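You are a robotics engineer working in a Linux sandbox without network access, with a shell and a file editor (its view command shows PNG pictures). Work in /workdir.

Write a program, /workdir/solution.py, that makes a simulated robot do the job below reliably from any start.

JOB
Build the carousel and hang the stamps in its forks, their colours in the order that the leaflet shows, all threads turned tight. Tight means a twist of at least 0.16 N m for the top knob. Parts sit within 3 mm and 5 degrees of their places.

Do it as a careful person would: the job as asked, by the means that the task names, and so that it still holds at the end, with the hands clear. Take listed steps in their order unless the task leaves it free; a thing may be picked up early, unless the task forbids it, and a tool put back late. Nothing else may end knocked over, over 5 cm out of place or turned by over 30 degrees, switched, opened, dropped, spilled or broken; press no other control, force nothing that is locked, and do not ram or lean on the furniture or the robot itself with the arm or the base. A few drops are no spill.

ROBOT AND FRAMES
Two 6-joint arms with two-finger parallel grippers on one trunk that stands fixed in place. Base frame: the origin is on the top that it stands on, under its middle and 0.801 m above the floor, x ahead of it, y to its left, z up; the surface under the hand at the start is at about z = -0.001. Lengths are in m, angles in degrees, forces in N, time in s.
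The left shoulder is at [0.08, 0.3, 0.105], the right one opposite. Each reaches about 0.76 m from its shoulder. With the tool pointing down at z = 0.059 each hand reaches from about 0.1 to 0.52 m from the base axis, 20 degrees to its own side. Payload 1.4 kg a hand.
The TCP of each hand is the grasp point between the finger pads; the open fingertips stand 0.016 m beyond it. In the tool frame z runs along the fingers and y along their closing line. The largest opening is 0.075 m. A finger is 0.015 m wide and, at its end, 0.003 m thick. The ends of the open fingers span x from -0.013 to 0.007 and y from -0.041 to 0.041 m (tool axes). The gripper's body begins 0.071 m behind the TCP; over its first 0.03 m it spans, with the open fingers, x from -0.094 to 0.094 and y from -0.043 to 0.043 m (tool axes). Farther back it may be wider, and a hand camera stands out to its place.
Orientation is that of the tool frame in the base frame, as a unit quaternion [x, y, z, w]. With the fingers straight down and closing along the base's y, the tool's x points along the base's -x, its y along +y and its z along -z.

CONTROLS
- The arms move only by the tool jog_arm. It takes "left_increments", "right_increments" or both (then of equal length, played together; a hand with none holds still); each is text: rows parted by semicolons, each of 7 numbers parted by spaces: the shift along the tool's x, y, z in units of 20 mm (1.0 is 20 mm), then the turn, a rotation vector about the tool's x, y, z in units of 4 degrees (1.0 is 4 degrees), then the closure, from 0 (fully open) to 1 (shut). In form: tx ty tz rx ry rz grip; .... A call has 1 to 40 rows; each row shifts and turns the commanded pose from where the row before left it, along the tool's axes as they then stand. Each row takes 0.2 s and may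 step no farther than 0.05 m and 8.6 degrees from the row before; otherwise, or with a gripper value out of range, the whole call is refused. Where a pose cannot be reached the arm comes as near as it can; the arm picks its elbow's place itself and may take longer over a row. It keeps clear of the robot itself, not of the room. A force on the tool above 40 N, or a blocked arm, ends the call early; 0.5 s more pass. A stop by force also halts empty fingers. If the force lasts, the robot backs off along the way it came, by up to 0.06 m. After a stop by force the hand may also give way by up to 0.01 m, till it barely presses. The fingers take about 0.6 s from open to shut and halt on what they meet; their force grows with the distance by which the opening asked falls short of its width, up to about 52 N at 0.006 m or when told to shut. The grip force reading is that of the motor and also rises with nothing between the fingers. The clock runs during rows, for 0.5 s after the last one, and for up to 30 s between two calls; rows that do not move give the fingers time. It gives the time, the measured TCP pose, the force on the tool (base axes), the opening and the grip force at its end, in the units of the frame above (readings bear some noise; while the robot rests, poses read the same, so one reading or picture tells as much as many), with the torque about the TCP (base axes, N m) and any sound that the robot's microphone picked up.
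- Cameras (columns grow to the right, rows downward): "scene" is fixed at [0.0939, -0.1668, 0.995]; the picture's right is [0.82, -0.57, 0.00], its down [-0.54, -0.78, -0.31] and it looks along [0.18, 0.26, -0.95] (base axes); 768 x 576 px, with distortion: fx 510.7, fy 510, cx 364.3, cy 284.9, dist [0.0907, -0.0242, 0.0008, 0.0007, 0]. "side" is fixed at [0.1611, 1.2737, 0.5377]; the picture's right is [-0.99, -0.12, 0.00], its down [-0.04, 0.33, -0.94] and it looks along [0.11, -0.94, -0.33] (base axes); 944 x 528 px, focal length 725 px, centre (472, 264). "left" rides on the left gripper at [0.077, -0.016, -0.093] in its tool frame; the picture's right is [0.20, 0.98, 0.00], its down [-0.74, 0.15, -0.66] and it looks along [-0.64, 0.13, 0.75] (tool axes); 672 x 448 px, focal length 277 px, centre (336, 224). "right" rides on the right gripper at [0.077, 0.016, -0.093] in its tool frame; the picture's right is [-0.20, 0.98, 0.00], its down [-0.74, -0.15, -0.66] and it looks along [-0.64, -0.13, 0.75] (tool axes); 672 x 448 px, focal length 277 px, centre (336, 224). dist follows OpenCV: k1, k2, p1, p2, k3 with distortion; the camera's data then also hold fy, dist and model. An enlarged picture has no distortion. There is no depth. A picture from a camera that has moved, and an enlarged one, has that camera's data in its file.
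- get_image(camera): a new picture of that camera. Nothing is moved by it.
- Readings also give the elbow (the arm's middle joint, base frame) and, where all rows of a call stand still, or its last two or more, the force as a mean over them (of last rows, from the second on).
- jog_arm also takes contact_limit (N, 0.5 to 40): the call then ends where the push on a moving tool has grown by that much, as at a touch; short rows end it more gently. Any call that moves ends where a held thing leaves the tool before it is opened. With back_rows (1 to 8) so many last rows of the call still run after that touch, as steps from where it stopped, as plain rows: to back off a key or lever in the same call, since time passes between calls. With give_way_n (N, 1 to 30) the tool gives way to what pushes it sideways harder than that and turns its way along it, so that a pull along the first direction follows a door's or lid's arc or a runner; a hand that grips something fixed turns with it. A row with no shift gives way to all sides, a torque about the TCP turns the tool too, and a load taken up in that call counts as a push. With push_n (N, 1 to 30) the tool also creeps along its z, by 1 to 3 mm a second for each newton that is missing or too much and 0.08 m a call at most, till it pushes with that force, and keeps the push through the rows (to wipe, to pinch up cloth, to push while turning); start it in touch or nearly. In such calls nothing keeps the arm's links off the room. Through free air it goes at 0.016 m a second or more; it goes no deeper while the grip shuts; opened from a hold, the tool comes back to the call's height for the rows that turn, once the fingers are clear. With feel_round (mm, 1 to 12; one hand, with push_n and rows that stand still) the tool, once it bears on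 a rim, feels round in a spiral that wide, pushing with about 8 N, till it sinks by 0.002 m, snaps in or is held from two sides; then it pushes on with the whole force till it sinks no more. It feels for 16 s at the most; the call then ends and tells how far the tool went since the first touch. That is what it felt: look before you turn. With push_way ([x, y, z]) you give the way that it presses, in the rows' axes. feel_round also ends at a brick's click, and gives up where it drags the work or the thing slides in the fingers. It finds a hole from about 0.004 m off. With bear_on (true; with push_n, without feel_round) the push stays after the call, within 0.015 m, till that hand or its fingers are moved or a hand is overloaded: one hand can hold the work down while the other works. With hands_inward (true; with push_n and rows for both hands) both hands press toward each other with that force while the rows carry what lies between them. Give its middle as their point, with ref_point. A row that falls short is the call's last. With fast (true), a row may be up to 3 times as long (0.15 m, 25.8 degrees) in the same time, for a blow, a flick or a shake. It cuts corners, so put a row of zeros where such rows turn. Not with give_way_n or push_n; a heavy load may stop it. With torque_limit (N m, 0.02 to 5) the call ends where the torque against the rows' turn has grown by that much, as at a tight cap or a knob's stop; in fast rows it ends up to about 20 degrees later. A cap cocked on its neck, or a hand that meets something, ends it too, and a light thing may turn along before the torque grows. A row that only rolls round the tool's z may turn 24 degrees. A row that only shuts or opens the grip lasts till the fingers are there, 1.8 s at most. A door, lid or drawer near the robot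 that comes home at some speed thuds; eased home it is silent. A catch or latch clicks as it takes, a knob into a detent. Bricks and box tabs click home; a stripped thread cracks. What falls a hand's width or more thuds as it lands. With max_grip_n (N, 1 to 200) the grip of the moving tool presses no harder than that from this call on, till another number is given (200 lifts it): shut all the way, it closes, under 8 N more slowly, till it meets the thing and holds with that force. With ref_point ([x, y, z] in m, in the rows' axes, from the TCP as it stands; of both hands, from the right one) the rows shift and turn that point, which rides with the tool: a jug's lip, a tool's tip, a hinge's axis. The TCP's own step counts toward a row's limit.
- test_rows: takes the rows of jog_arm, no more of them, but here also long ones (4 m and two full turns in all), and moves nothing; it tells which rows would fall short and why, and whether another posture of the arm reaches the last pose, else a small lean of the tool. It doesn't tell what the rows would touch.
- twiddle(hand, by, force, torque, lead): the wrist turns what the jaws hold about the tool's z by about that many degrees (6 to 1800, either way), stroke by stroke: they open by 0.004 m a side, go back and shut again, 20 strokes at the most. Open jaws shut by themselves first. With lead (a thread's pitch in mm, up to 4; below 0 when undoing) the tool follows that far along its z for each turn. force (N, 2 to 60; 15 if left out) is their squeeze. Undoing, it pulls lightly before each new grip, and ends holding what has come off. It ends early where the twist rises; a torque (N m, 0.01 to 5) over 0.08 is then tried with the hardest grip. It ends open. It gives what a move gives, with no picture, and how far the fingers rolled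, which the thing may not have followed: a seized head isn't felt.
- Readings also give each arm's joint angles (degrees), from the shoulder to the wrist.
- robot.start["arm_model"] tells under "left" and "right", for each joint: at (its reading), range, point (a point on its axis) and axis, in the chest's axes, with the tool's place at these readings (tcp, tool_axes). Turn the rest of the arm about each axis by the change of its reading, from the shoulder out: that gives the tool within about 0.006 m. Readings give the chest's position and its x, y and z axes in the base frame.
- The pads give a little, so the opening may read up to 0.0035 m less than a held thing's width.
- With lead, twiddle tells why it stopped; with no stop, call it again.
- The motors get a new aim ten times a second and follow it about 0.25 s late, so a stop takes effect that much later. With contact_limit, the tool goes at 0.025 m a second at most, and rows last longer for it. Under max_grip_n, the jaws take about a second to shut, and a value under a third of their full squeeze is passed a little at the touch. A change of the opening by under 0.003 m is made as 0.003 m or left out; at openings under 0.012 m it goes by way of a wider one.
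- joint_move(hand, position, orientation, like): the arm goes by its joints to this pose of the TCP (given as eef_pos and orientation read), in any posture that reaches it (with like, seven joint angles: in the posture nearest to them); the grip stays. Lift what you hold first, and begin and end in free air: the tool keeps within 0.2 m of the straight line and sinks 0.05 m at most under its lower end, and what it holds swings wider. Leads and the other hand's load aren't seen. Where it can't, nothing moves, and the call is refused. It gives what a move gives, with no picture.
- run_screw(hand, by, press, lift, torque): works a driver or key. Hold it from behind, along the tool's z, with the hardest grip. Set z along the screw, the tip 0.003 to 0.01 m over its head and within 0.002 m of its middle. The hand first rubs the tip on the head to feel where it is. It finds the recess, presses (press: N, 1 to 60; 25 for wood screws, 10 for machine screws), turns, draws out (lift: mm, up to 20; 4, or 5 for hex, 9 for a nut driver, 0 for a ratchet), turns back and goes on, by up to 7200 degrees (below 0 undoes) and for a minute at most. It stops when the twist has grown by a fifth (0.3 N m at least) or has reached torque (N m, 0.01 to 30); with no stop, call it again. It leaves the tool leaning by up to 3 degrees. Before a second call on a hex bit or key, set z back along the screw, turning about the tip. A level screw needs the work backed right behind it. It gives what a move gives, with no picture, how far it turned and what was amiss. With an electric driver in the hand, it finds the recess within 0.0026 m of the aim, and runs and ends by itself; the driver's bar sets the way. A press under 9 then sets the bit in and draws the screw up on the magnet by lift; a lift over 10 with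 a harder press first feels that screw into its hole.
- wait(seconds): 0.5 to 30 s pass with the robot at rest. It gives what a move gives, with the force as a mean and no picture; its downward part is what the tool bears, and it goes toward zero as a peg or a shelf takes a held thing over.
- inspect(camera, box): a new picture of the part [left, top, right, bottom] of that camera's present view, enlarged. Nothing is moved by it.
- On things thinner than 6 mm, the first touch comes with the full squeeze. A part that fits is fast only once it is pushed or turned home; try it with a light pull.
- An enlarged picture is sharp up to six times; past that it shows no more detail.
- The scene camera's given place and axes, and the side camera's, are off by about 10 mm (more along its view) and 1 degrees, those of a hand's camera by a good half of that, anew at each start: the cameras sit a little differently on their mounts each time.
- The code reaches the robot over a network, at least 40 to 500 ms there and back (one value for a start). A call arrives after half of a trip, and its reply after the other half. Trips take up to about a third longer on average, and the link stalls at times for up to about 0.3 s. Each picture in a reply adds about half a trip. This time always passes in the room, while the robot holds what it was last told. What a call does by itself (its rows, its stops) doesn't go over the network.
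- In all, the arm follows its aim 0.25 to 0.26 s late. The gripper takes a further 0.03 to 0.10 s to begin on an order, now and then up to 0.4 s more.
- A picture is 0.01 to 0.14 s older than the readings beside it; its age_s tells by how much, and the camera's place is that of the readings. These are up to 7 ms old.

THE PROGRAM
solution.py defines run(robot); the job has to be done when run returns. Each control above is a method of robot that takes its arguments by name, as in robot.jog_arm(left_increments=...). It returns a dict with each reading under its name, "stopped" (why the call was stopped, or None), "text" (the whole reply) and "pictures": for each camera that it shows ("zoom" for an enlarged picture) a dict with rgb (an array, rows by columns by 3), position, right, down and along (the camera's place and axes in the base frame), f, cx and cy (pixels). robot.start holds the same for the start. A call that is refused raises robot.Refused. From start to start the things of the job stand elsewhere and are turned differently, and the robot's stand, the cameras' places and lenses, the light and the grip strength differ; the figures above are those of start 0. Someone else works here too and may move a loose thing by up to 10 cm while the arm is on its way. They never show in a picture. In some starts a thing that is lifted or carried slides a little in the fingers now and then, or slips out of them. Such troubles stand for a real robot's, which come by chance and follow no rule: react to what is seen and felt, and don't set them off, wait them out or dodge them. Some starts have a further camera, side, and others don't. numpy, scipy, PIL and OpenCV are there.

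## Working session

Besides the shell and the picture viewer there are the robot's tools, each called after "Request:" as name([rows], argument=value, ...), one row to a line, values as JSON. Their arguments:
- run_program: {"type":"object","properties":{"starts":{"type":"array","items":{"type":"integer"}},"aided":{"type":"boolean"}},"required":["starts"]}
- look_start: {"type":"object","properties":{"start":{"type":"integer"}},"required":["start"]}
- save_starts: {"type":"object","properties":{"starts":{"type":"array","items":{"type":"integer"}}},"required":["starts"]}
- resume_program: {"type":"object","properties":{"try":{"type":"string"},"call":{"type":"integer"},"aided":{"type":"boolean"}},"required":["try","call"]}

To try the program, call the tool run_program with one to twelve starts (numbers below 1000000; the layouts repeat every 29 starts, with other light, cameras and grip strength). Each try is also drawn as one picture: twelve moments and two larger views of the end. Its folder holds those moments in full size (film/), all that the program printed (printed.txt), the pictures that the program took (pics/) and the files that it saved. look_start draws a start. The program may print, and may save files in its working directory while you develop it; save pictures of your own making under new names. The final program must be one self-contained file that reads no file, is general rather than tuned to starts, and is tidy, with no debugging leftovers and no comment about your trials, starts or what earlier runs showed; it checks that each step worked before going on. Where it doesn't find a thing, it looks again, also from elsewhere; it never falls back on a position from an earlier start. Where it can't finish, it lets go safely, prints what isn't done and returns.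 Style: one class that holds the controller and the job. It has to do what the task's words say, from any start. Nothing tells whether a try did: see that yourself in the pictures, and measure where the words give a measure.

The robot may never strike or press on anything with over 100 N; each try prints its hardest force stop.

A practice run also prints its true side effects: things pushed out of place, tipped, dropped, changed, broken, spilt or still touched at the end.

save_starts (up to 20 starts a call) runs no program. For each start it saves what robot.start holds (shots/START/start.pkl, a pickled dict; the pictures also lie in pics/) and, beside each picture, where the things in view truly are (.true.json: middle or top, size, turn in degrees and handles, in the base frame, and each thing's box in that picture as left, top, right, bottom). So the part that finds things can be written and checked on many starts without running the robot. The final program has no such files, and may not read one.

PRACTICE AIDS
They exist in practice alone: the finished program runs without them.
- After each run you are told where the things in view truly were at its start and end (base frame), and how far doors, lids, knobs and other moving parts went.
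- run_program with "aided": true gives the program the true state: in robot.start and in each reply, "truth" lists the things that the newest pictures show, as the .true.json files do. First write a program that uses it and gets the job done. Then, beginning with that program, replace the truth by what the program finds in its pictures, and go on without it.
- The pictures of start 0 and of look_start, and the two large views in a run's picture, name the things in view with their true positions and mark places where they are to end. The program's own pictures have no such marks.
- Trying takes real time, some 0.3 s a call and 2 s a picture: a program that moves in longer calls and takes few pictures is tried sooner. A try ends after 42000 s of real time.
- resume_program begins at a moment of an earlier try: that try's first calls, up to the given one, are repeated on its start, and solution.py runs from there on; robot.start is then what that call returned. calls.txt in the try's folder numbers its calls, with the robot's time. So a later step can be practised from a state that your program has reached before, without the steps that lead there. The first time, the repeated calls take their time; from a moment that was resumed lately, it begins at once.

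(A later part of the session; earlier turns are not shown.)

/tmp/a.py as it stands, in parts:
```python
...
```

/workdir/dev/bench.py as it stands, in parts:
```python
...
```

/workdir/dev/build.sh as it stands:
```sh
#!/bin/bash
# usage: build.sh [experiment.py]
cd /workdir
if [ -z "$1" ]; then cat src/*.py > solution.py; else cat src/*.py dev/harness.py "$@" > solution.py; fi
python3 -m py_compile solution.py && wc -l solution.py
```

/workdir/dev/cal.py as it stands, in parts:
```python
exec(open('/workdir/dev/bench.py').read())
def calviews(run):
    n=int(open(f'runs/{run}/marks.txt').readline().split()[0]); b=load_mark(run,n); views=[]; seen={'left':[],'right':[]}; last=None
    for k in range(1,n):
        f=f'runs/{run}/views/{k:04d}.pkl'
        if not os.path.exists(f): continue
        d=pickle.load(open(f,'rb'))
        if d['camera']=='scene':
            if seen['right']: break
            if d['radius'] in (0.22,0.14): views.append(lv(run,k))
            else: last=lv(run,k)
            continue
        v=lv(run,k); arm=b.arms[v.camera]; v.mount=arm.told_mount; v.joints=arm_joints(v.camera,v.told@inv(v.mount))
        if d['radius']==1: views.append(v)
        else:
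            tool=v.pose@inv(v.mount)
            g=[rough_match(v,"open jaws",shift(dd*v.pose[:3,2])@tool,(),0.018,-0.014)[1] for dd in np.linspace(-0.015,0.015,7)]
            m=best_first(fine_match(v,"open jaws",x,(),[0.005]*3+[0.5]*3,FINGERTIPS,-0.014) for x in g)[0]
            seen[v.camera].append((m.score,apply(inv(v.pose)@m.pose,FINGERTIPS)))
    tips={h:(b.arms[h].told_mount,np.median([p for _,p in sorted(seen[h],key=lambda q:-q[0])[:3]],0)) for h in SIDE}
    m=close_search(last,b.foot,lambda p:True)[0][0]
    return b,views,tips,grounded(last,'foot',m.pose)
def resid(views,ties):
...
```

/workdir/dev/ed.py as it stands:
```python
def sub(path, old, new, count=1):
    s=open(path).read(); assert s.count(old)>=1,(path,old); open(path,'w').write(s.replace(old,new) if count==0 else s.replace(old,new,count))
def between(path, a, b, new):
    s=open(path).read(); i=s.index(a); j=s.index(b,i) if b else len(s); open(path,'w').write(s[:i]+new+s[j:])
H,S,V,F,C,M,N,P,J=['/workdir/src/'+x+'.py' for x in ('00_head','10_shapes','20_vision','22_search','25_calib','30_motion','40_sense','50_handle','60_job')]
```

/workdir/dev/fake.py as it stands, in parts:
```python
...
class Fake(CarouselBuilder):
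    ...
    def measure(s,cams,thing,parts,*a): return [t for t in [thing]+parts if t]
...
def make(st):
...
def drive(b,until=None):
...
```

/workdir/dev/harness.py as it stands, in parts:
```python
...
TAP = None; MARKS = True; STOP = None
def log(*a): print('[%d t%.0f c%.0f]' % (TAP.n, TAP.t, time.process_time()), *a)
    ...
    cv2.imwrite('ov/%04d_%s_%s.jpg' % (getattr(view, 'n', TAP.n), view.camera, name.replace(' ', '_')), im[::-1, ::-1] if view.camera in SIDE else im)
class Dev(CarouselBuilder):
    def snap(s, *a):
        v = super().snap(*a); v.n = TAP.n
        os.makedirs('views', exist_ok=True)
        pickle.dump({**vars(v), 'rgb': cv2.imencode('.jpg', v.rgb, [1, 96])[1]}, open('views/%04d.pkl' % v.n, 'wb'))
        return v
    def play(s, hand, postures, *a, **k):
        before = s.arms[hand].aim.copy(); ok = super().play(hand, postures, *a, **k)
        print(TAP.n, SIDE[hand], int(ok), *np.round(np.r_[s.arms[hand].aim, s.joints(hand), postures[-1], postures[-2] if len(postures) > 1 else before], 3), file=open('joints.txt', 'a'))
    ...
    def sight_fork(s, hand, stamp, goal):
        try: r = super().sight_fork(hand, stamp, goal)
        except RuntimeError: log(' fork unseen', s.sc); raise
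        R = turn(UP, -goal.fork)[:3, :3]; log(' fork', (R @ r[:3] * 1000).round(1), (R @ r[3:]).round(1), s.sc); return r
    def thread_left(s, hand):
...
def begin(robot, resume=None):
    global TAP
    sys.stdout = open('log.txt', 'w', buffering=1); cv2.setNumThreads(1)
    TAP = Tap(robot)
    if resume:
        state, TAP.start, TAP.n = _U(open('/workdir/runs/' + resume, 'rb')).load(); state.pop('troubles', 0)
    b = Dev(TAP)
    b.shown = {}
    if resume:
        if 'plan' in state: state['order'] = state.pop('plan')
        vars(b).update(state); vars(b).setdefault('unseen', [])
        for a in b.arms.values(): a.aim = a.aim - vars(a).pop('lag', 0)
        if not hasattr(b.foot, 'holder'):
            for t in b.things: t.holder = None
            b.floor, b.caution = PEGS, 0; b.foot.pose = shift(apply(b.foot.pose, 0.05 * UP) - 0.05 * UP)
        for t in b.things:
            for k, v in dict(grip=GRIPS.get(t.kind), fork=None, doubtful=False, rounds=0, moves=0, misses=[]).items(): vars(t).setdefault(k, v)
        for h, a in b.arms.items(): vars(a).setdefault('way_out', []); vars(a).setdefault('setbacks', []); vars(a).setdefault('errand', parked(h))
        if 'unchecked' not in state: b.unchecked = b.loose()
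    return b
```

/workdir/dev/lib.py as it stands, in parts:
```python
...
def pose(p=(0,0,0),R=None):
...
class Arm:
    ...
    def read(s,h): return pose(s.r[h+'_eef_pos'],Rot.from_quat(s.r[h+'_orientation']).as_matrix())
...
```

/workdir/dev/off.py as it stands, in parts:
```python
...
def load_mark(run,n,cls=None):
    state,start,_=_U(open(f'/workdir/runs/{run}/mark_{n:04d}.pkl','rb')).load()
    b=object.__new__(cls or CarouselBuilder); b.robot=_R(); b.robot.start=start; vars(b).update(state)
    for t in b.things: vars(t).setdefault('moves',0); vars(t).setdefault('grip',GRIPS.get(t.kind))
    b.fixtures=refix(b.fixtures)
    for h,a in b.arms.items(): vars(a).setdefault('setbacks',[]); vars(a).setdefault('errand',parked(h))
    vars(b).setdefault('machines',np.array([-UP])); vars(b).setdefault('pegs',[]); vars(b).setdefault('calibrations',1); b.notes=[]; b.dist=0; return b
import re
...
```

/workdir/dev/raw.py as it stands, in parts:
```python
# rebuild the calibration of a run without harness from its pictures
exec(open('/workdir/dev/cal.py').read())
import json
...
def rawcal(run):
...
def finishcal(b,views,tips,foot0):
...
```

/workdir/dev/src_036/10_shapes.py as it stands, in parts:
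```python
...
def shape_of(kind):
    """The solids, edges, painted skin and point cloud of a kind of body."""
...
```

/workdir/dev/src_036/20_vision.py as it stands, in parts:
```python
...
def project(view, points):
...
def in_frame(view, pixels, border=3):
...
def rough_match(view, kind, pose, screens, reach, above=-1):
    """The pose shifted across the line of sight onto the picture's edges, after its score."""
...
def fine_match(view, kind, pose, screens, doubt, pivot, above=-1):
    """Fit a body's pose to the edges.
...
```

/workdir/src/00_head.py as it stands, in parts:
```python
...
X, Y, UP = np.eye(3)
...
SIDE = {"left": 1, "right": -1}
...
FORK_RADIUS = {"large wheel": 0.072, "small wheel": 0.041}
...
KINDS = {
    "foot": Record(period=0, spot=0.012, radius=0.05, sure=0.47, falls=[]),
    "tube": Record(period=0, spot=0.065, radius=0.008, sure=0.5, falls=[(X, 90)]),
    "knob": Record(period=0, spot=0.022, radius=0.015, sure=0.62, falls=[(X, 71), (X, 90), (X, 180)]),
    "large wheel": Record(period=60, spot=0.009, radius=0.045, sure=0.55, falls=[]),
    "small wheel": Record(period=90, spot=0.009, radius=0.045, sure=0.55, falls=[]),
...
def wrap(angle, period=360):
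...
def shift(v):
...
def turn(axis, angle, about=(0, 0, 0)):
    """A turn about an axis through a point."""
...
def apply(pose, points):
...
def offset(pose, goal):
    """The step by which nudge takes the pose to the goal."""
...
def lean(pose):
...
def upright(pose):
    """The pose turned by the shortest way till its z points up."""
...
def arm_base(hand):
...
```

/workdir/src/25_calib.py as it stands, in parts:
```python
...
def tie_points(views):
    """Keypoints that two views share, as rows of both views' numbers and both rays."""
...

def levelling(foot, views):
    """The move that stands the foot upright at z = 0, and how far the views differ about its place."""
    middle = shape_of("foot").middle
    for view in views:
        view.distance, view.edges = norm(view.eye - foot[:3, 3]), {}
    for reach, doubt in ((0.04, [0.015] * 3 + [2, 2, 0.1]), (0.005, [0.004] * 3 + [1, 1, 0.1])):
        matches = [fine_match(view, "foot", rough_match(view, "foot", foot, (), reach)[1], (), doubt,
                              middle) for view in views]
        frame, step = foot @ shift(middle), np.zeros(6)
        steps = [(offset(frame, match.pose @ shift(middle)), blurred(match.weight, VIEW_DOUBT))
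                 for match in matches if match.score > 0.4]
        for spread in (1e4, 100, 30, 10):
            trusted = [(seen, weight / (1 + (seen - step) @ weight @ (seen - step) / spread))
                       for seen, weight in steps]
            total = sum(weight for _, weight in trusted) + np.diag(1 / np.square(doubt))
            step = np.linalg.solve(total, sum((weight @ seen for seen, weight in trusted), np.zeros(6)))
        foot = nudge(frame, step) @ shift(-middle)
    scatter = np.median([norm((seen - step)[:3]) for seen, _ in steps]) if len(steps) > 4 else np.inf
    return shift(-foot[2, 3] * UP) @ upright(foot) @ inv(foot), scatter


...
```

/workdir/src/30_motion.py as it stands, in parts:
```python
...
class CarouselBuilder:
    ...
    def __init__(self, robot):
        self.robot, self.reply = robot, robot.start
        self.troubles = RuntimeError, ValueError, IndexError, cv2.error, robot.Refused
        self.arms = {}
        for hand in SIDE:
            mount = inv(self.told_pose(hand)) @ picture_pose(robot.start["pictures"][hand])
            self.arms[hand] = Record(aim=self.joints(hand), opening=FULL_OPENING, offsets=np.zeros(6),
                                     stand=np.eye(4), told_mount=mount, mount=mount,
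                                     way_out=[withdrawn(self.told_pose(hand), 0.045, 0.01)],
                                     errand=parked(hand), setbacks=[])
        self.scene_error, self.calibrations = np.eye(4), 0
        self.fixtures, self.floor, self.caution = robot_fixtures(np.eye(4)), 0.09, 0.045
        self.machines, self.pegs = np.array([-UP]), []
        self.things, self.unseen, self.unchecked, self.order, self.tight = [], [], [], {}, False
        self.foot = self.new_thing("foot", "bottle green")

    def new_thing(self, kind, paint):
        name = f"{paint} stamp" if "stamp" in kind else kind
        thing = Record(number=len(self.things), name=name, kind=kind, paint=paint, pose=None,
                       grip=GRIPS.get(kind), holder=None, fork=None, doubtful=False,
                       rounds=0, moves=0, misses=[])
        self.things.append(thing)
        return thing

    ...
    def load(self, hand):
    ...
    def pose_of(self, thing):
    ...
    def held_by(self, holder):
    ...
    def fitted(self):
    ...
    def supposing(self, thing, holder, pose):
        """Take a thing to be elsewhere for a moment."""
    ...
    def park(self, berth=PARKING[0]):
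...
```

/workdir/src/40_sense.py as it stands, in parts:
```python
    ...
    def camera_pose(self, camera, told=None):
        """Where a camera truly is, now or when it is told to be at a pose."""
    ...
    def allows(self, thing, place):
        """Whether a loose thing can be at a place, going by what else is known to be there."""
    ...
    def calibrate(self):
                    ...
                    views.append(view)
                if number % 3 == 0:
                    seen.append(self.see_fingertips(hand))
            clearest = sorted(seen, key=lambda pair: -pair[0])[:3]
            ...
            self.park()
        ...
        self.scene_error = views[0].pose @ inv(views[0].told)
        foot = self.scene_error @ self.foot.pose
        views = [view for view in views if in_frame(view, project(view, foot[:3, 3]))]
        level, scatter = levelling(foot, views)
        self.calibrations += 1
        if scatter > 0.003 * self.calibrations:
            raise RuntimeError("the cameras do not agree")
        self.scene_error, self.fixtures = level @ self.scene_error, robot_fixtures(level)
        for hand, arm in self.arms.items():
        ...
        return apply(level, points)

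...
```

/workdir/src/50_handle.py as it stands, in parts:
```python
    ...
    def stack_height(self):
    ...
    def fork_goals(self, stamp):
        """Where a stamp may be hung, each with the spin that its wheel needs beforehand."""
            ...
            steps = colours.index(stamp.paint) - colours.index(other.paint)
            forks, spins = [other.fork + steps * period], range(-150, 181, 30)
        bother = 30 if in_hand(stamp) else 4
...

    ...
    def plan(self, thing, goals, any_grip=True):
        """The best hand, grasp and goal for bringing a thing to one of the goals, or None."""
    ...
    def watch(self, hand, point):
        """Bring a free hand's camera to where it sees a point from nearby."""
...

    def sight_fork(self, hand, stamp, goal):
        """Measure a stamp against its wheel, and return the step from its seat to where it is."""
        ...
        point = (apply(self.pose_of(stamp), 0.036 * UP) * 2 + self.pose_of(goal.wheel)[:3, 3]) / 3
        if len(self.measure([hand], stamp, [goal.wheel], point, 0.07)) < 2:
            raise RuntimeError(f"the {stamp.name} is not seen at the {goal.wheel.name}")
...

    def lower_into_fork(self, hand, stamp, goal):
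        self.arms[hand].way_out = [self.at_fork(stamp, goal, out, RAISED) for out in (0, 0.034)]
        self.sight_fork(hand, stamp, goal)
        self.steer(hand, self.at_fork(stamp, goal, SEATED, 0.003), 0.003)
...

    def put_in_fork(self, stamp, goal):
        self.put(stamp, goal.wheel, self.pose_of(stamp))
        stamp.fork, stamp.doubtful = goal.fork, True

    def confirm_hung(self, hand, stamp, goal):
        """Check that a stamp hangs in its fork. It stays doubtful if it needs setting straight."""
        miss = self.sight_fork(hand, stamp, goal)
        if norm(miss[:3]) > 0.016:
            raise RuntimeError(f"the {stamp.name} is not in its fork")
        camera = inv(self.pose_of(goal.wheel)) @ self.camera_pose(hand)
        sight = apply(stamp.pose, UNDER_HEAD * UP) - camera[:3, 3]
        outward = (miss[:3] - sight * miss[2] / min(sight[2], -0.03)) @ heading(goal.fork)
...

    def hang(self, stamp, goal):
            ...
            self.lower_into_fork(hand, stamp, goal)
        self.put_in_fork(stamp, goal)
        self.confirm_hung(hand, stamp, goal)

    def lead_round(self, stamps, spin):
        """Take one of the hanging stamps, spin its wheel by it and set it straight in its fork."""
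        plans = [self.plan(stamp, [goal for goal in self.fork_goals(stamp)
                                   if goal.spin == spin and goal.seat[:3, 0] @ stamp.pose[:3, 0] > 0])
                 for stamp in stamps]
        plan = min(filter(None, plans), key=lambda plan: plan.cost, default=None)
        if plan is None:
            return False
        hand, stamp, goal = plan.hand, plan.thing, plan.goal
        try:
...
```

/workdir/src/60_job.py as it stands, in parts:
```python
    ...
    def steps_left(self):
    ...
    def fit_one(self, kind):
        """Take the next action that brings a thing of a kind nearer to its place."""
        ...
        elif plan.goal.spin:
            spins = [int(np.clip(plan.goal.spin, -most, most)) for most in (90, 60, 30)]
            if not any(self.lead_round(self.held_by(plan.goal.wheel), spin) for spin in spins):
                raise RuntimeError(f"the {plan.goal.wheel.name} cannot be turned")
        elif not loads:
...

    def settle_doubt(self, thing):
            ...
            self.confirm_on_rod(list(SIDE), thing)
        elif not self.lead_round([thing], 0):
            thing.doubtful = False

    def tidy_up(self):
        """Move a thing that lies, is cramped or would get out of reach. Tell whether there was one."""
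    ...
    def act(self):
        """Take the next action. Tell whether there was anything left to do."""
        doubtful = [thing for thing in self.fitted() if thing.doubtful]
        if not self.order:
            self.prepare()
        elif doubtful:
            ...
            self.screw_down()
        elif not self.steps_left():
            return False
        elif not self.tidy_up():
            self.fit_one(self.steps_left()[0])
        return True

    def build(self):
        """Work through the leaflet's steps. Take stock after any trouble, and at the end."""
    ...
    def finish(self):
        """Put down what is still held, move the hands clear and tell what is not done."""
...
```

```bash
cd /workdir && cp -r src dev/src_040 && cat > /tmp/p.py <<'E'
exec(open('/workdir/dev/ed.py').read())
sub(C,'''def levelling(foot, views):
    """The move that stands the foot upright at z = 0, and how far the views differ about its place."""
''','''def locate_foot(foot, views):
    """The foot's pose on which the views agree best, and how far they differ about its place."""
''')
sub(C,"    return shift(-foot[2, 3] * UP) @ upright(foot) @ inv(foot), scatter","    return foot, scatter")
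sub(N,'''        foot = self.scene_error @ self.foot.pose
        views = [view for view in views if in_frame(view, project(view, foot[:3, 3]))]
        level, scatter = levelling(foot, views)
        self.calibrations += 1
        if scatter > 0.003 * self.calibrations:
            raise RuntimeError("the cameras do not agree")
''','''        place = apply(self.scene_error, self.foot.pose[:3, 3])
        views = [view for view in views if in_frame(view, project(view, place))]
        foot, scatter = locate_foot(shift(place), views)
        self.calibrations += 1
        if max(scatter / 0.003, lean(foot) / 1.6) > self.calibrations:
            raise RuntimeError("the cameras do not agree")
        level = shift(-foot[2, 3] * UP) @ upright(foot) @ inv(foot)
''')
# stamps keep their goal
sub(M,"holder=None, fork=None, doubtful=False,","holder=None, goal=None, doubtful=False,")
sub(M,"        self.machines, self.pegs = np.array([-UP]), []\n","        self.machines, self.pegs, self.stirred, self.inspections = np.array([-UP]), [], False, 0\n")
sub(P,"[other.fork + steps * period]","[other.goal.fork + steps * period]")
sub(P,"        stamp.fork, stamp.doubtful = goal.fork, True","        stamp.goal, stamp.doubtful = goal, True")
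sub(P,"    def sight_fork(self, hand, stamp, goal):","    def sight_fork(self, cameras, stamp, goal):")
sub(P,"self.measure([hand], stamp, [goal.wheel], point, 0.07)","self.measure(cameras, stamp, [goal.wheel], point, 0.07)")
sub(P,'''    def confirm_hung(self, hand, stamp, goal):
        """Check that a stamp hangs in its fork. It stays doubtful if it needs setting straight."""
        miss = self.sight_fork(hand, stamp, goal)
''','''    def confirm_hung(self, cameras, stamp):
        """Check that a stamp hangs in its fork. It is left doubtful if it needs setting straight."""
        goal = stamp.goal
        miss = self.sight_fork(cameras, stamp, goal)
''')
sub(P,"@ self.camera_pose(hand)\n","@ self.camera_pose(cameras[0])\n")
sub(P,"self.sight_fork(hand, stamp, goal)","self.sight_fork([hand], stamp, goal)",0)
sub(P,'''        self.put_in_fork(stamp, goal)
        self.confirm_hung(hand, stamp, goal)

    def lead_round(self, stamps, spin):
        """Take one of the hanging stamps, spin its wheel by it and set it straight in its fork."""
        plans = [self.plan(stamp, [goal for goal in self.fork_goals(stamp)
                                   if goal.spin == spin and goal.seat[:3, 0] @ stamp.pose[:3, 0] > 0])
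                 for stamp in stamps]
''','''        self.put_in_fork(stamp, goal)
        self.stirred, self.inspections = True, 0
        self.confirm_hung([hand], stamp)

    def leading_plan(self, stamp, spin):
        return self.plan(stamp, [goal for goal in self.fork_goals(stamp)
                                 if goal.spin == spin and goal.seat[:3, 0] @ stamp.pose[:3, 0] > 0])

    def lead_round(self, stamps, spin):
        """Take one of the hanging stamps, spin its wheel by it and set it straight in its fork."""
        plans = [self.leading_plan(stamp, spin) for stamp in stamps]
''')
sub(P,'''        self.confirm_hung(hand, stamp, goal)
        return True
''','''        self.confirm_hung([hand], stamp)
        return True

    def spin_wheel(self, wheel, spin):
        """Spin a wheel by an angle, or as far toward it as one grasp allows. Tell whether one did."""
        self.stirred = True
        spins = [int(np.clip(spin, -most, most)) for most in (90, 60, 30)]
        return any(self.lead_round(self.held_by(wheel), spin) for spin in spins)

    def straighten(self, stamp):
        """Set a hanging stamp straight, or spin it toward where a hand can do so."""
        def within_reach(spin):
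            with self.supposing(wheel, self.foot, self.pose_of(wheel) @ turn(UP, spin)):
                return self.leading_plan(stamp, 0)

        wheel = stamp.holder
        if not self.lead_round([stamp], 0):
            spin = next(filter(within_reach, (60, -60, 90, -90, 120, -120, 150, -150, 180)), None)
            if not (spin and self.spin_wheel(wheel, spin)):
                stamp.doubtful = False

    def inspect_stamps(self):
        """Measure the hanging stamps from three sides, as later work may have turned them."""
        self.stirred, self.inspections = False, self.inspections + 1
        for wheel in filter(self.held_by, self.fitted()):
            centre = self.pose_of(wheel)[:3, 3]
            hands = sorted(SIDE, key=lambda hand: norm(centre - arm_base(hand)))
            for hand in hands:
                self.watch(hand, centre)
            for stamp in self.held_by(wheel):
                with suppress(RuntimeError):
                    self.confirm_hung(hands + ["scene"], stamp)
''')
sub(J,'''            spins = [int(np.clip(plan.goal.spin, -most, most)) for most in (90, 60, 30)]
            if not any(self.lead_round(self.held_by(plan.goal.wheel), spin) for spin in spins):
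''','''            if not self.spin_wheel(plan.goal.wheel, plan.goal.spin):
''')
sub(J,'''        elif not self.lead_round([thing], 0):
            thing.doubtful = False
''','''        else:
            self.straighten(thing)
''')
sub(J,'''        doubtful = [thing for thing in self.fitted() if thing.doubtful]
        if not self.order:''','''        doubtful = [thing for thing in self.fitted() if thing.doubtful]
        step = next(iter(self.steps_left()), "")
        if not self.order:''')
sub(J,'''        elif not self.steps_left():
            return False
        elif not self.tidy_up():
            self.fit_one(self.steps_left()[0])
''','''        elif self.stirred and self.inspections < 2 and "stamp" not in step:
            self.inspect_stamps()
        elif not step:
            return False
        elif not self.tidy_up():
            self.fit_one(step)
''')
HH='/workdir/dev/harness.py'
sub(HH,"log(' fork', (R @ r[:3] * 1000).round(1), (R @ r[3:]).round(1), s.sc); return r","log(' fork' if len(hand) == 1 else ' INSP ' + stamp.paint, (R @ r[:3] * 1000).round(1), (R @ r[3:]).round(1), s.sc, true_miss(s, stamp, goal)); return r")
sub(HH,"class Dev(CarouselBuilder):",'''def true_miss(s, stamp, goal):
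    try:
        w = next(t for t in TAP.truth if t['name'] == goal.wheel.kind); p = apply(s.pose_of(stamp), 0.034 * UP) - s.pose_of(goal.wheel)[:3, 3] - 0.009 * UP
        t = min((t for t in TAP.truth if t['name'] == 'office stamp'), key=lambda t: norm(np.subtract(t['centre'], w['centre']) - p)); d = np.subtract(t['centre'], w['centre'])
        return 'true r%.1f yaw %.1f' % ((norm(d[:2]) - FORK_RADIUS[goal.wheel.kind]) * 1000, wrap(t['yaw'] - 90 - w['yaw'], KINDS[goal.wheel.kind].period)) if norm(d - p) < 0.02 else ''
    except Exception as e: return ''
class Dev(CarouselBuilder):''')
sub(HH,"fork=None, doubtful","goal=None, doubtful")
for f in ('cal.py','raw.py'):
    s=open('/workdir/dev/'+f).read()
    if f=='cal.py': s=s.replace("def calviews","def levelling(foot,views):\n    foot,sc=locate_foot(shift(foot[:3,3]),views); return shift(-foot[2,3]*UP)@upright(foot)@inv(foot),sc\ndef calviews",1)
    open('/workdir/dev/'+f,'w').write(s)
E
python3 /tmp/p.py && grep -n "\.fork\b" src/*.py | grep -v "goal.fork"; grep -n "fork" dev/fake.py; python3 -c "
import json;t=json.load(open('/workdir/shots/96/pics/000_scene.true.json'));print(str(t)[:700])"; python3 /tmp/a.py 040_start96 040_start100 040_start91 040_start93| grep level
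```

```text
{'time_s': 0.0, 'things': [{'name': 'carousel foot', 'centre': [0.326, 0.229, 0.093], 'size': [0.12, 0.12, 0.207], 'yaw': -45.0, 'tilt': 0, 'foot_top_z': [-0.01, 0.197], 'box': [277, 231, 353, 306]}, {'name': 'spacer tube', 'centre': [0.161, 0.017, 0.024], 'size': [0.018, 0.018, 0.068], 'yaw': 43.0, 'tilt': 0, 'foot_top_z': [-0.01, 0.058], 'box': [474, 295, 494, 313]}, {'name': 'large wheel', 'centre': [0.308, 0.036, 0.007], 'size': [0.176, 0.163, 0.018], 'yaw': -93.0, 'tilt': 0, 'foot_top_z': [-0.002, 0.016], 'box': [376, 175, 483, 283]}, {'name': 'office stamp', 'centre': [0.318, 0.445, 0.032], 'size': [0.04, 0.024, 0.068], 'yaw': 147.0, 'tilt': 0, 'foot_top_z': [-0.002, 0.066], 'box': [17
040_start96 Counter({'left': 14, 'right': 14, 'scene': 12}) sc 1.6 20  2.0  4.9 z -1.5 level [-0.01  0.    0.21 -0.04 -0.32  0.  ] foot [325.53 229.99 -13.86]
040_start100 Counter({'left': 14, 'right': 14, 'scene': 12}) sc 1.1 22  1.3  2.1 z -1.7 level [-0.06  0.01  2.6  -0.13 -0.8  -0.  ] foot [303.5  223.24   0.5 ]
040_start91 Counter({'left': 14, 'right': 14, 'scene': 12}) sc 2.1 22  1.9  6.0 z -1.5 level [-0.04  0.    1.27 -0.04 -0.66 -0.  ] foot [349.36 112.79  14.14]
040_start93 Counter({'left': 14, 'right': 14, 'scene': 11}) sc 4.0 23  5.2  7.5 z -9.9 level [-0.04  0.   -0.11 -0.02 -0.92 -0.  ] foot [298.76 112.08  13.38]
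```

```bash
cd /workdir && cat > /tmp/h.py <<'E'
exec(open('/workdir/dev/raw.py').read())
d,b,views,tips,foot0,seen=rawcal(sys.argv[1])
errors,level,scatter=finishcal(b,views,tips,foot0)
print(views[0].told[:3,3],errors['scene']*U6,scatter)
ties=tie_points(views); r=resid(views,ties); print(' ties',Counter(views[int(t[0])].camera[0]+views[int(t[1])].camera[0] for t,x in zip(ties,r) if abs(x)<0.8),len(ties))
for h in SIDE:
    e=errors[h].reshape(3,6); print(' ',h,e[0]*U6,e[1],e[2]*U6)
se=views[0].pose@inv(views[0].told); vs=[v for v in views if in_frame(v,project(v,(se@foot0)[:3,3]))]
f,_=locate_foot(shift((se@foot0)[:3,3]),vs); print(f[:3,3]*1000); ims=[]
for v in vs:
    m=fine_match(v,'foot',rough_match(v,'foot',f,(),0.02)[1],(),[0.015]*3+[2,2,0.1],shape_of('foot').middle); print(v.camera[0],'%.2f'%m.score,(offset(f,m.pose)*U6).round(1)[:5],end=' | ')
E
python3 /tmp/h.py 040_start93
```

```text
[ 0.1  -0.19  1.01] [21.07 -4.93 14.24 -0.3   1.36  0.06] 0.0040026807704775
 ties Counter({'ll': 2761, 'lr': 2034, 'rr': 1485, 'sl': 1463, 'sr': 850}) 9614
  left [-4.84 -4.43  5.7  -0.24  0.81  0.15] [ 0.6   0.21  0.2  -1.78  0.13  1.33] [-2.31  1.11 -2.    0.18 -0.   -0.05]
  right [15.53  0.46 -5.23  0.18  0.01 -2.75] [-0.74  0.49  0.72  1.05 -1.82  1.68] [-0.03 -0.56  0.42 -0.12 -0.32 -0.07]
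[303.08 116.46  -4.7 ]
s 0.77 [  1.    3.  -10.    0.   -0.1] | s 0.77 [ 0.9  2.9 -9.9  0.1 -0.1] | s 0.81 [ 0.9  2.8 -9.9  0.5 -0.3] | s 0.78 [ 0.9  3.  -9.9  0.  -0.1] | s 0.75 [ 0.9  2.8 -9.4  0.  -0.1] | l 0.69 [ 0.9 -7.7 -2.3 -0.2  0.6] | l 0.64 [ 1.3 -2.4 -2.5 -0.1  0. ] | l 0.56 [ 0.7 -4.3 -2.4  0.4  0.2] | l 0.70 [-0.8 -3.3 -2.3  0.2  0.3] | l 0.73 [ 1.6  0.3 -3.2  0.   0.2] | l 0.66 [ 0.9 -2.  -0.6  0.3  0.3] | l 0.68 [ 4.6  2.3 -3.6 -0.1  0.1] | r 0.74 [-1.3 10.2 -2.   0.1  0.2] | r 0.66 [ 2.2  7.9  0.5  0.6 -0.1] | r 0.65 [ 2.9  9.6 -1.   0.2  0.2] | r 0.72 [ 3.4  8.  -2.3  0.2 -0.1] | r 0.70 [ 1.4  9.  -4.2 -0.  -0. ] | r 0.70 [ 3.3  3.8 -2.8  0.   0.2] | r 0.68 [-0.6  2.7 -4.2 -0.3 -0. ] | r 0.64 [ 3.6  1.1 -1.2  0.1 -0. ] | r 0.58 [-0.5  3.3 -2.4  2.2 -0.4] | r 0.76 [ 2.5  1.5 -4.1  0.3 -0.4] | r 0.70 [ 4.6  6.2 -2.4 -0.1  0. ] | 
```

```bash
cd /workdir && cat > dev/e15.py <<'E'
import resource
RESUME = None
PATIENCE = 14
_hang = Dev.hang
def hang(s, stamp, goal):
    if s.held_by(goal.wheel): return _hang(s, stamp, goal)
    a = float(np.random.default_rng(TAP.n).choice([-7, 7, -10, 12])); seat = goal.seat; goal.seat = seat @ turn(UP, a); log('TWIST', stamp.name, a)
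    try: _hang(s, stamp, goal)
    finally:
        goal.seat = seat
        if stamp.holder is goal.wheel: stamp.pose = stamp.pose @ turn(UP, -a)
Dev.hang = hang
def run(robot):
    b = begin(robot, RESUME)
    try:
        b.build(); b.finish()
    except Exception: traceback.print_exc(file=sys.stdout)
    log('END', resource.getrusage(resource.RUSAGE_SELF).ru_maxrss // 1024, 'MB')
E
sed -n 1,40p dev/fake.py | cut -c1-220; dev/build.sh dev/e15.py
```

```text
exec(open('/workdir/dev/bench.py').read())
import json,traceback
def truth_of(st):
    out=[]
    for cam in ('scene','left','right','side'):
        for f in glob.glob(f'/workdir/shots/{st}/pics/*{cam}.true.json'):
            t=json.load(open(f))
            for x in (t if isinstance(t,list) else t.get('things',t)):
                if 'centre' in x and not any(x['centre']==y['centre'] for y in out): x.setdefault('tilt',0); x.setdefault('yaw',0); out.append(x)
    return out
CAPS=np.array([[2,13,-2,-85,34,-67,19],[-1,-21,-6,-86,-33,-60,16],[-45,-39,-90,-17,30,-82,32],[71,7,-118,96,22,-98,8],[-44,0,-100,-44,0,-190,35],[57,-362,24,58,-227,15,49],[67,-303,16,60,-300,102,61],[15,17,6,-57,-3,222,
def sdcap(p,c):
    a,b,r=c[:3],c[3:6],c[6]; t=np.clip(((p-a)@(b-a))/((b-a)@(b-a)),0,1); return norm(p-a-t[...,None]*(b-a),axis=-1)-r
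class FR:
    class Refused(Exception): pass
class Fake(CarouselBuilder):
    verbose=False
    def __init__(s,st):
        r=FR(); r.start=pickle.load(open(f'/workdir/shots/{st}/start.pkl','rb')); super().__init__(r)
    def joints(s,h): return s.arms[h].aim if h in s.arms else posture(h,70,*WAYPOINTS[0])
    def width(s,h): return s.load(h).grip.width if s.load(h) else s.arms[h].opening
    def holds(s,h,t): return True
    def play(s,h,postures,stride=0.035,**k):
        for p in postures:
            if joint_margin(p)<0: s.note('!range')
            s.dist+=travel(s.arms[h].aim,p); s.arms[h].aim=np.array(p)
        return True
    def measure(s,cams,thing,parts,*a): return [t for t in [thing]+parts if t]
    def take_stock(s): s.park(); s.unchecked=sorted(s.known(),key=lambda t:not is_lying(t.pose)); s.note(f'FOOT{(s.foot.pose[:2,3]*1000).round()}')
    def confirm_on_rod(s,c,t): t.doubtful=False
    def test(s,h,P):
        if len(P)>2: return ''
        T=arm_frames('right',np.array(P[-1]))[0][-1]; G,B=CAPS[:5],CAPS[5:]
        Q=np.linspace(G[:,:3],G[:,3:6],6,axis=1)@T[:3,:3].T+T[:3,3]*1000
        return 'no clear posture' if min((sdcap(Q,b).min(-1)-G[:,6]).min() for b in B)<3 else ''
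    def look(s,cam,point,radius):
        v=view_of(s.robot.start['pictures']['scene'],s.camera_pose('scene')); v.distance=1.0; v.aim=point; v.radius=radius; v.tones=np.zeros(v.rgb.shape,np.float32)+tones_of(WOOD); return v
    def screw_down(s):
        h,t,f=s.best_stroke(); s.note(f'screw:{h[0]}{t}/{f[0]-f[-1]:.0f}'); s.rest(OTHER[h]); s.go(h,s.joints_for(h,s.at_knob(f[0],t,0.03))); s.glide(h,s.at_knob(f[0],t)); s.glide(h,s.at_knob(f[0],t,0.03)); s.tight=True;
    def note(s,x):
2665 solution.py
```

```bash
cd /workdir && sed -n '40,200p' dev/fake.py | cut -c1-260
```

```text
    def note(s,x):
        s.notes.append(x)
        if s.verbose: print(x)
    def pick(s,p,*a):
        b=p.goal.pose@inv(p.grasp)
        s.note((f'~{p.goal.spin}' if a else '')+('' if p.grip.spread==SPREAD and p.grip.height==GRIPS[p.thing.kind].height else f'*{p.grip.height*1000:.0f}*')+f'{p.thing.name.split()[0][:3]}:{p.hand[0]}{p.cost:.0f}'+(f'[{wrap(bearing(p.tool[:3,1])-90):.0f}>{wr
        super().pick(p,*a)
    def set_aside(s,t,f=False):
        r=super().set_aside(t,f)
        if r: s.note(f'ASIDE{(s.pose_of(t)[:2,3]*1000).round()}{lean(t.pose):.0f}')
        if r: t.pose=shift(-apply(t.pose,shape_of(t.kind).cloud)[:,2].min()*UP)@t.pose
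        return r
def make(st):
    R=[r for r in sorted(glob.glob('/workdir/runs/*_start*')) if int(r.split('start')[1])%29==st and int(r.split('/')[-1][:3])>=18 and glob.glob(r+'/mark_0[01]*.pkl') and '034_start68' not in r and '036_start100' not in r]
    if R:
        b=load_mark(R[-1].split('/')[-1],int(open(R[-1]+'/marks.txt').read().split()[0]),Fake); b.notes.append('real')
        if R[-1].split('/')[-1] in surveys(): b.note_pegs(first(R[-1].split('/')[-1])[1]); b.notes.append('pegs')
        for h in SIDE: b.arms[h].aim=parked(h)
        for t in b.loose(): t.pose=shift(max(-apply(t.pose,shape_of(t.kind).cloud)[:,2].min(),0)*UP)@t.pose
        return b
    b=Fake(st); b.notes=[]; b.dist=0; tr=truth_of(st); names=list(STAMP_PAINTS); si=0
    z0=next(t for t in tr if t['name']=='carousel foot')['foot_top_z'][0]
    b.order={'large wheel':names[:6],'small wheel':names[6:]}; b.floor,b.caution=PEGS,0
    for t in tr:
        k=kind_of_truth(t)
        if not k: continue
        p={'tube':'steel','knob':'black'}.get(k,'bottle green')
        if 'stamp' in k: p=names[si]; si+=1
        th=b.foot if k=='foot' else b.new_thing(k,p)
        th.pose=shift(-z0*UP)@truth_pose(t)
        if k=='foot': th.pose=shift(th.pose[:3,3])
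        if t['tilt']>20: lay(th,t['centre'],t['yaw'],0)
    yaw=bearing(b.part('large wheel').pose[:3,3]-b.part('small wheel').pose[:3,3])-90
    Mv=shift(b.foot.pose[:3,3])@turn(UP,np.clip(yaw,-10,10)+8)@shift((-0.373,-0.0999,0))
    FIX=load_mark("034_start58",150).fixtures; b.fixtures=FIX[:4]+[p@inv(Mv) for p in FIX[4:]]
    if not any(t.kind=='knob' for t in b.things): b.new_thing('knob','black').pose=shift((0.2,0.2,0))
    return b
def lay(th,c,yaw,i):
    r=turn(UP,yaw)@turn(*KINDS[th.kind].falls[i]); sh=shape_of(th.kind)
    th.pose=shift(np.r_[np.array(c[:2])-apply(r,sh.middle)[:2],-apply(r,sh.cloud)[:,2].min()])@r
def drive(b,until=None):
    b.unchecked=sorted(b.known(),key=lambda t:not is_lying(t.pose))
    for _ in range(70):
        try:
            if (until and until(b)) or not b.act(): return True
        except RuntimeError as e: b.note(f'ERR({e})'); return False
        if sum(n.startswith('ASIDE') for n in b.notes)>4: return False
    return False
if __name__=='__main__' and sys.argv[0].endswith('fake.py'):
    for st in map(int,sys.argv[1:]):
        t0=time.time(); b=make(st); ok=drive(b); print(st,len(b.things),ok,f'{time.time()-t0:.0f}s',' '.join(b.notes),flush=True)
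def why(b,hand,joints,obstacles,opening=None,load=None):
    frames=b.frames(hand,joints)
    if opening is None: opening=GRIPS[load.kind].width if load else b.arms[hand].opening
    balls=gripper_balls(hand,opening)
    if load:
        pts=apply(load.pose,shape_of(load.kind).cloud[::7]); balls=np.vstack([balls,np.c_[pts,np.zeros(len(pts))]])
    near,far=link_balls(frames); loc=np.vstack([far*0,balls]); balls=np.vstack([far,moved_balls(frames[-1],balls)]); c,r=balls[:,:3],balls[:,3]
    own=(cdist(c,near[:,:3])-near[:,3]).min(1)-0.005; own[:len(far)]=1
    D=dict(own=own,things=obstacles.tree.query(c)[0],arm=(cdist(c,obstacles.balls[:,:3])-obstacles.balls[:,3]).min(1)-0.01,fix=distance_to(b.fixtures,c),floor=c[:,2]-np.where(r>0,*obstacles.floors))
    return {k:(round(1000*(v-r).min()),int((v-r).argmin()),(loc[(v-r).argmin(),:3]*1000).round().tolist()) for k,v in D.items() if (v-r).min()<0.025}
def whypick(b,t,n=3,gi=0):
    print(t.name,(apply(b.pose_of(t),GRIPS[t.kind].height*UP)*1000).round(),'axis',round(bearing(b.pose_of(t)[:3,2])),'foot',(b.foot.pose[:2,3]*1000).round())
    for hand in SIDE:
        o=b.obstacles(hand,[t],True); R=[]
        for c,op,tool,g in grasps_for(t.kind,b.pose_of(t),grips_for(t.kind,b.pose_of(t))[gi]):
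            J=[b.joints_for(hand,p) for p in picking_path(tool)]
            m=min(map(joint_margin,J))
            if m<0: continue
            gaps=[b.clearance(hand,j,o,op) for j in J]
            R.append((min(min(gaps)*1000,m*1.0),wrap(bearing(tool[:3,1])-90),tool,m,gaps,J))
        for r in sorted(R,key=lambda r:-r[0])[:n]:
            k=int(np.argmin(r[4])); tool=r[2]
            print('  ',hand,'facing %.0f tilt %.0f margin %.0f'%(r[1],np.degrees(np.arcsin(-tool[2,0])),r[3]),(np.array(r[4])*1000).round(),r[5][k].round(),why(b,hand,r[5][k],o,GRIPS[t.kind].width+SPREAD))

def whyplace(b,t,n=12):
    hand=t.holder; R=[]
    for g in b.goals(t):
        tool=g.pose@inv(t.pose); P=[tool,shift(g.entry)@tool,withdrawn(tool,*g.exit)]; J=[b.joints_for(hand,p) for p in P]; m=min(map(joint_margin,J))
        ob=obliqueness(tool,g.entry)
        if m<-5 or ob==np.inf: continue
        body=g.wheel if g.spin else b.foot
        with b.supposing(body,body.holder,b.pose_of(body)@turn(UP,g.spin)): o=b.obstacles(hand,[t],True)
        rel=GRIPS[t.kind].width+RELEASE; L=(None,t,None)
        gaps=[b.clearance(hand,j,o,rel,l) for j,l in zip(J,L)]; k=int(np.argmin(gaps))
        R.append('  spin %d facing %.0f tilt %.0f margin %.0f obl %.1f'%(g.spin,wrap(bearing(tool[:3,1])-90),180-lean(tool),m,ob)+f' {(np.array(gaps)*1000).round()} {J[k].round()} {why(b,hand,J[k],o,rel,L[k])}')
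    print('\n'.join(R[:n]))
```

```bash
cd /workdir && sed -i "s/vars(b).setdefault('calibrations',1);/vars(b).setdefault('calibrations',1); vars(b).setdefault('stirred',False); vars(b).setdefault('inspections',0);/" dev/off.py && cat > /tmp/i.py <<'E'
exec(open('/workdir/dev/fake.py').read())
import copy
for st in map(int,sys.argv[1:]):
    t0=time.time(); b=make(st); W=[]
    def watch(h,p,_w=b.watch):
        _w(h,p); c=b.camera_pose(h); q=apply(inv(c),p)
        if p[2]<0.19: W.append(f'{h[0]}{norm(q)*100:.0f}/{np.degrees(np.arctan2(q[1],q[2])):.0f}')
    b.watch=watch
    ok=drive(b); out=[]; del b.watch
    for t in [t for t in b.things if 'stamp' in t.kind]:
        c=copy.deepcopy(b); c.notes=[]; c.park(); c.things[t.number].doubtful=True; c.inspections=5; drive(c); out.append(t.paint[:3]+'='+','.join(n.split('[')[0] for n in c.notes))
    print(st,ok,f'{time.time()-t0:.0f}s',*W,*out,flush=True)
E
(python3 /tmp/i.py 0 1 4 6 9 & python3 /tmp/i.py 3 5 8 12 13; wait)
```

```text
0 True 35s l25/-22 r28/-11 l25/-22 r28/-11 l27/-5 r28/-11 l25/-22 r28/-11 l27/-5 r28/-11 red=~-60bla:r11,~0red:r4 ora=~60gre:l12,~0ora:l10 yel=~0yel:l11 gre=~0gre:l5 blu=~0blu:l5 bla=~0bla:r4 whi=~60pur:l8,~0whi:l7 pur=~0pur:l3 tea=~0tea:l3 pin=~0pin:r5
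3 True 37s l23/-5 r30/-1 l24/-32 r30/-1 l27/-2 r30/-1 red=~0red:r5 ora=~0ora:r5 yel=~0yel:r17 gre=~60red:r11,~0gre:l11 blu=~0blu:l11 bla=~0bla:l8 whi=~60pur:l8,~0whi:l8 pur=~0pur:l4 tea=~0tea:l4 pin=~0pin:r5
1 True 36s l24/-10 r29/-7 l24/-10 r29/-7 l28/-9 r29/-7 red=~0red:l11 ora=~0ora:l5 yel=~0yel:l5 gre=~0gre:r3 blu=~0blu:r11 bla=~60ora:l12,~0bla:l11 whi=~0whi:l3 pur=~0pur:r5 tea=~60pin:l8,~0tea:l7 pin=~0pin:l3
5 True 48s l22/-6 r27/-9 l60/-142 r27/-9 l24/-5 r27/-9 red=~60ora:r10,~0red:r5 ora=~0ora:r5 yel=~0yel:r5 gre=~0gre:r16 blu=~60ora:r10,~0blu:l8 bla=~0bla:l8 whi=~0whi:r17 pur=~0pur:l10 tea=~0tea:l2 pin=~0pin:r2
4 True 33s l25/-5 r27/-9 l25/-5 r27/-9 l29/-8 r27/-9 red=~0red:l10 ora=~0ora:l4 yel=~0yel:r4 gre=~0gre:r5 blu=~0blu:r14 bla=~60yel:r11,~0bla:l10 whi=~0whi:l3 pur=~0pur:l3 tea=~0tea:r5 pin=~60whi:l8,~0pin:l8
8 True 27s r25/-26 l26/-11 r25/-26 l26/-11 r27/-11 l26/-11 red=~0red:l3 ora=~0ora:r5 yel=~0yel:r4 gre=~0gre:r9 blu=~0blu:l18 bla=~0bla:l9 whi=~0whi:l3 pur=~0pur:l3 tea=~0tea:r3 pin=~60whi:l8,~0pin:l8
6 True 37s l25/-5 r28/-8 l66/-148 r28/-4 red=~0red:r6 ora=~60gre:l11,~0ora:l12 yel=~0yel:l11 gre=~0gre:l7 blu=~0blu:l5 bla=~0bla:r4 whi=~0whi:l2 pur=~0pur:r2 tea=~0tea:r7 pin=~60pur:r8,~0pin:l4
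12 True 43s l24/-4 r28/-7 l24/-4 r28/-7 l28/-7 r28/-7 red=~0red:l10 ora=~0ora:l6 yel=~0yel:l5 gre=~0gre:r4 blu=~0blu:r7 bla=~60yel:r10,~0bla:l10 whi=~0whi:r12 pur=~0pur:l31 tea=~0tea:l2 pin=~0pin:r2
9 True 33s l25/-3 r28/-7 l26/-27 r32/-6 l27/-5 r28/-7 red=~60yel:l13,~0red:l12 ora=~0ora:l12 yel=~0yel:l6 gre=~0gre:l5 blu=~0blu:r4 bla=~0bla:r15 whi=~60pur:l8,~0whi:l9 pur=~0pur:l4 tea=~0tea:l4 pin=~0pin:r12
13 True 31s l24/-8 r25/-9 l25/-32 r25/-9 l24/-4 r25/-9 red=~0red:l6 ora=~0ora:r4 yel=~0yel:r12 gre=~60bla:l13,~0gre:l13 blu=~0blu:l14 bla=~0bla:l7 whi=~0whi:l5 pur=~0pur:r10 tea=~60pin:l10,~0tea:l11 pin=~0pin:l4
```

```bash
cd /workdir && cat > /tmp/p.py <<'E'
exec(open('/workdir/dev/ed.py').read())
sub(P,'''        for wheel in filter(self.held_by, self.fitted()):
            centre = self.pose_of(wheel)[:3, 3]
            hands = sorted(SIDE, key=lambda hand: norm(centre - arm_base(hand)))
            for hand in hands:
                self.watch(hand, centre)
            for stamp in self.held_by(wheel):
                with suppress(RuntimeError):
                    self.confirm_hung(hands + ["scene"], stamp)
''','''        for hand in SIDE:
            self.watch(hand, apply(self.foot.pose, self.stack_height() * UP))
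        for stamp in [thing for thing in self.fitted() if "stamp" in thing.kind]:
            with suppress(RuntimeError):
                self.confirm_hung(["scene", *SIDE], stamp)
''')
E
python3 /tmp/p.py && dev/build.sh dev/e15.py
```

```text
2662 solution.py
```

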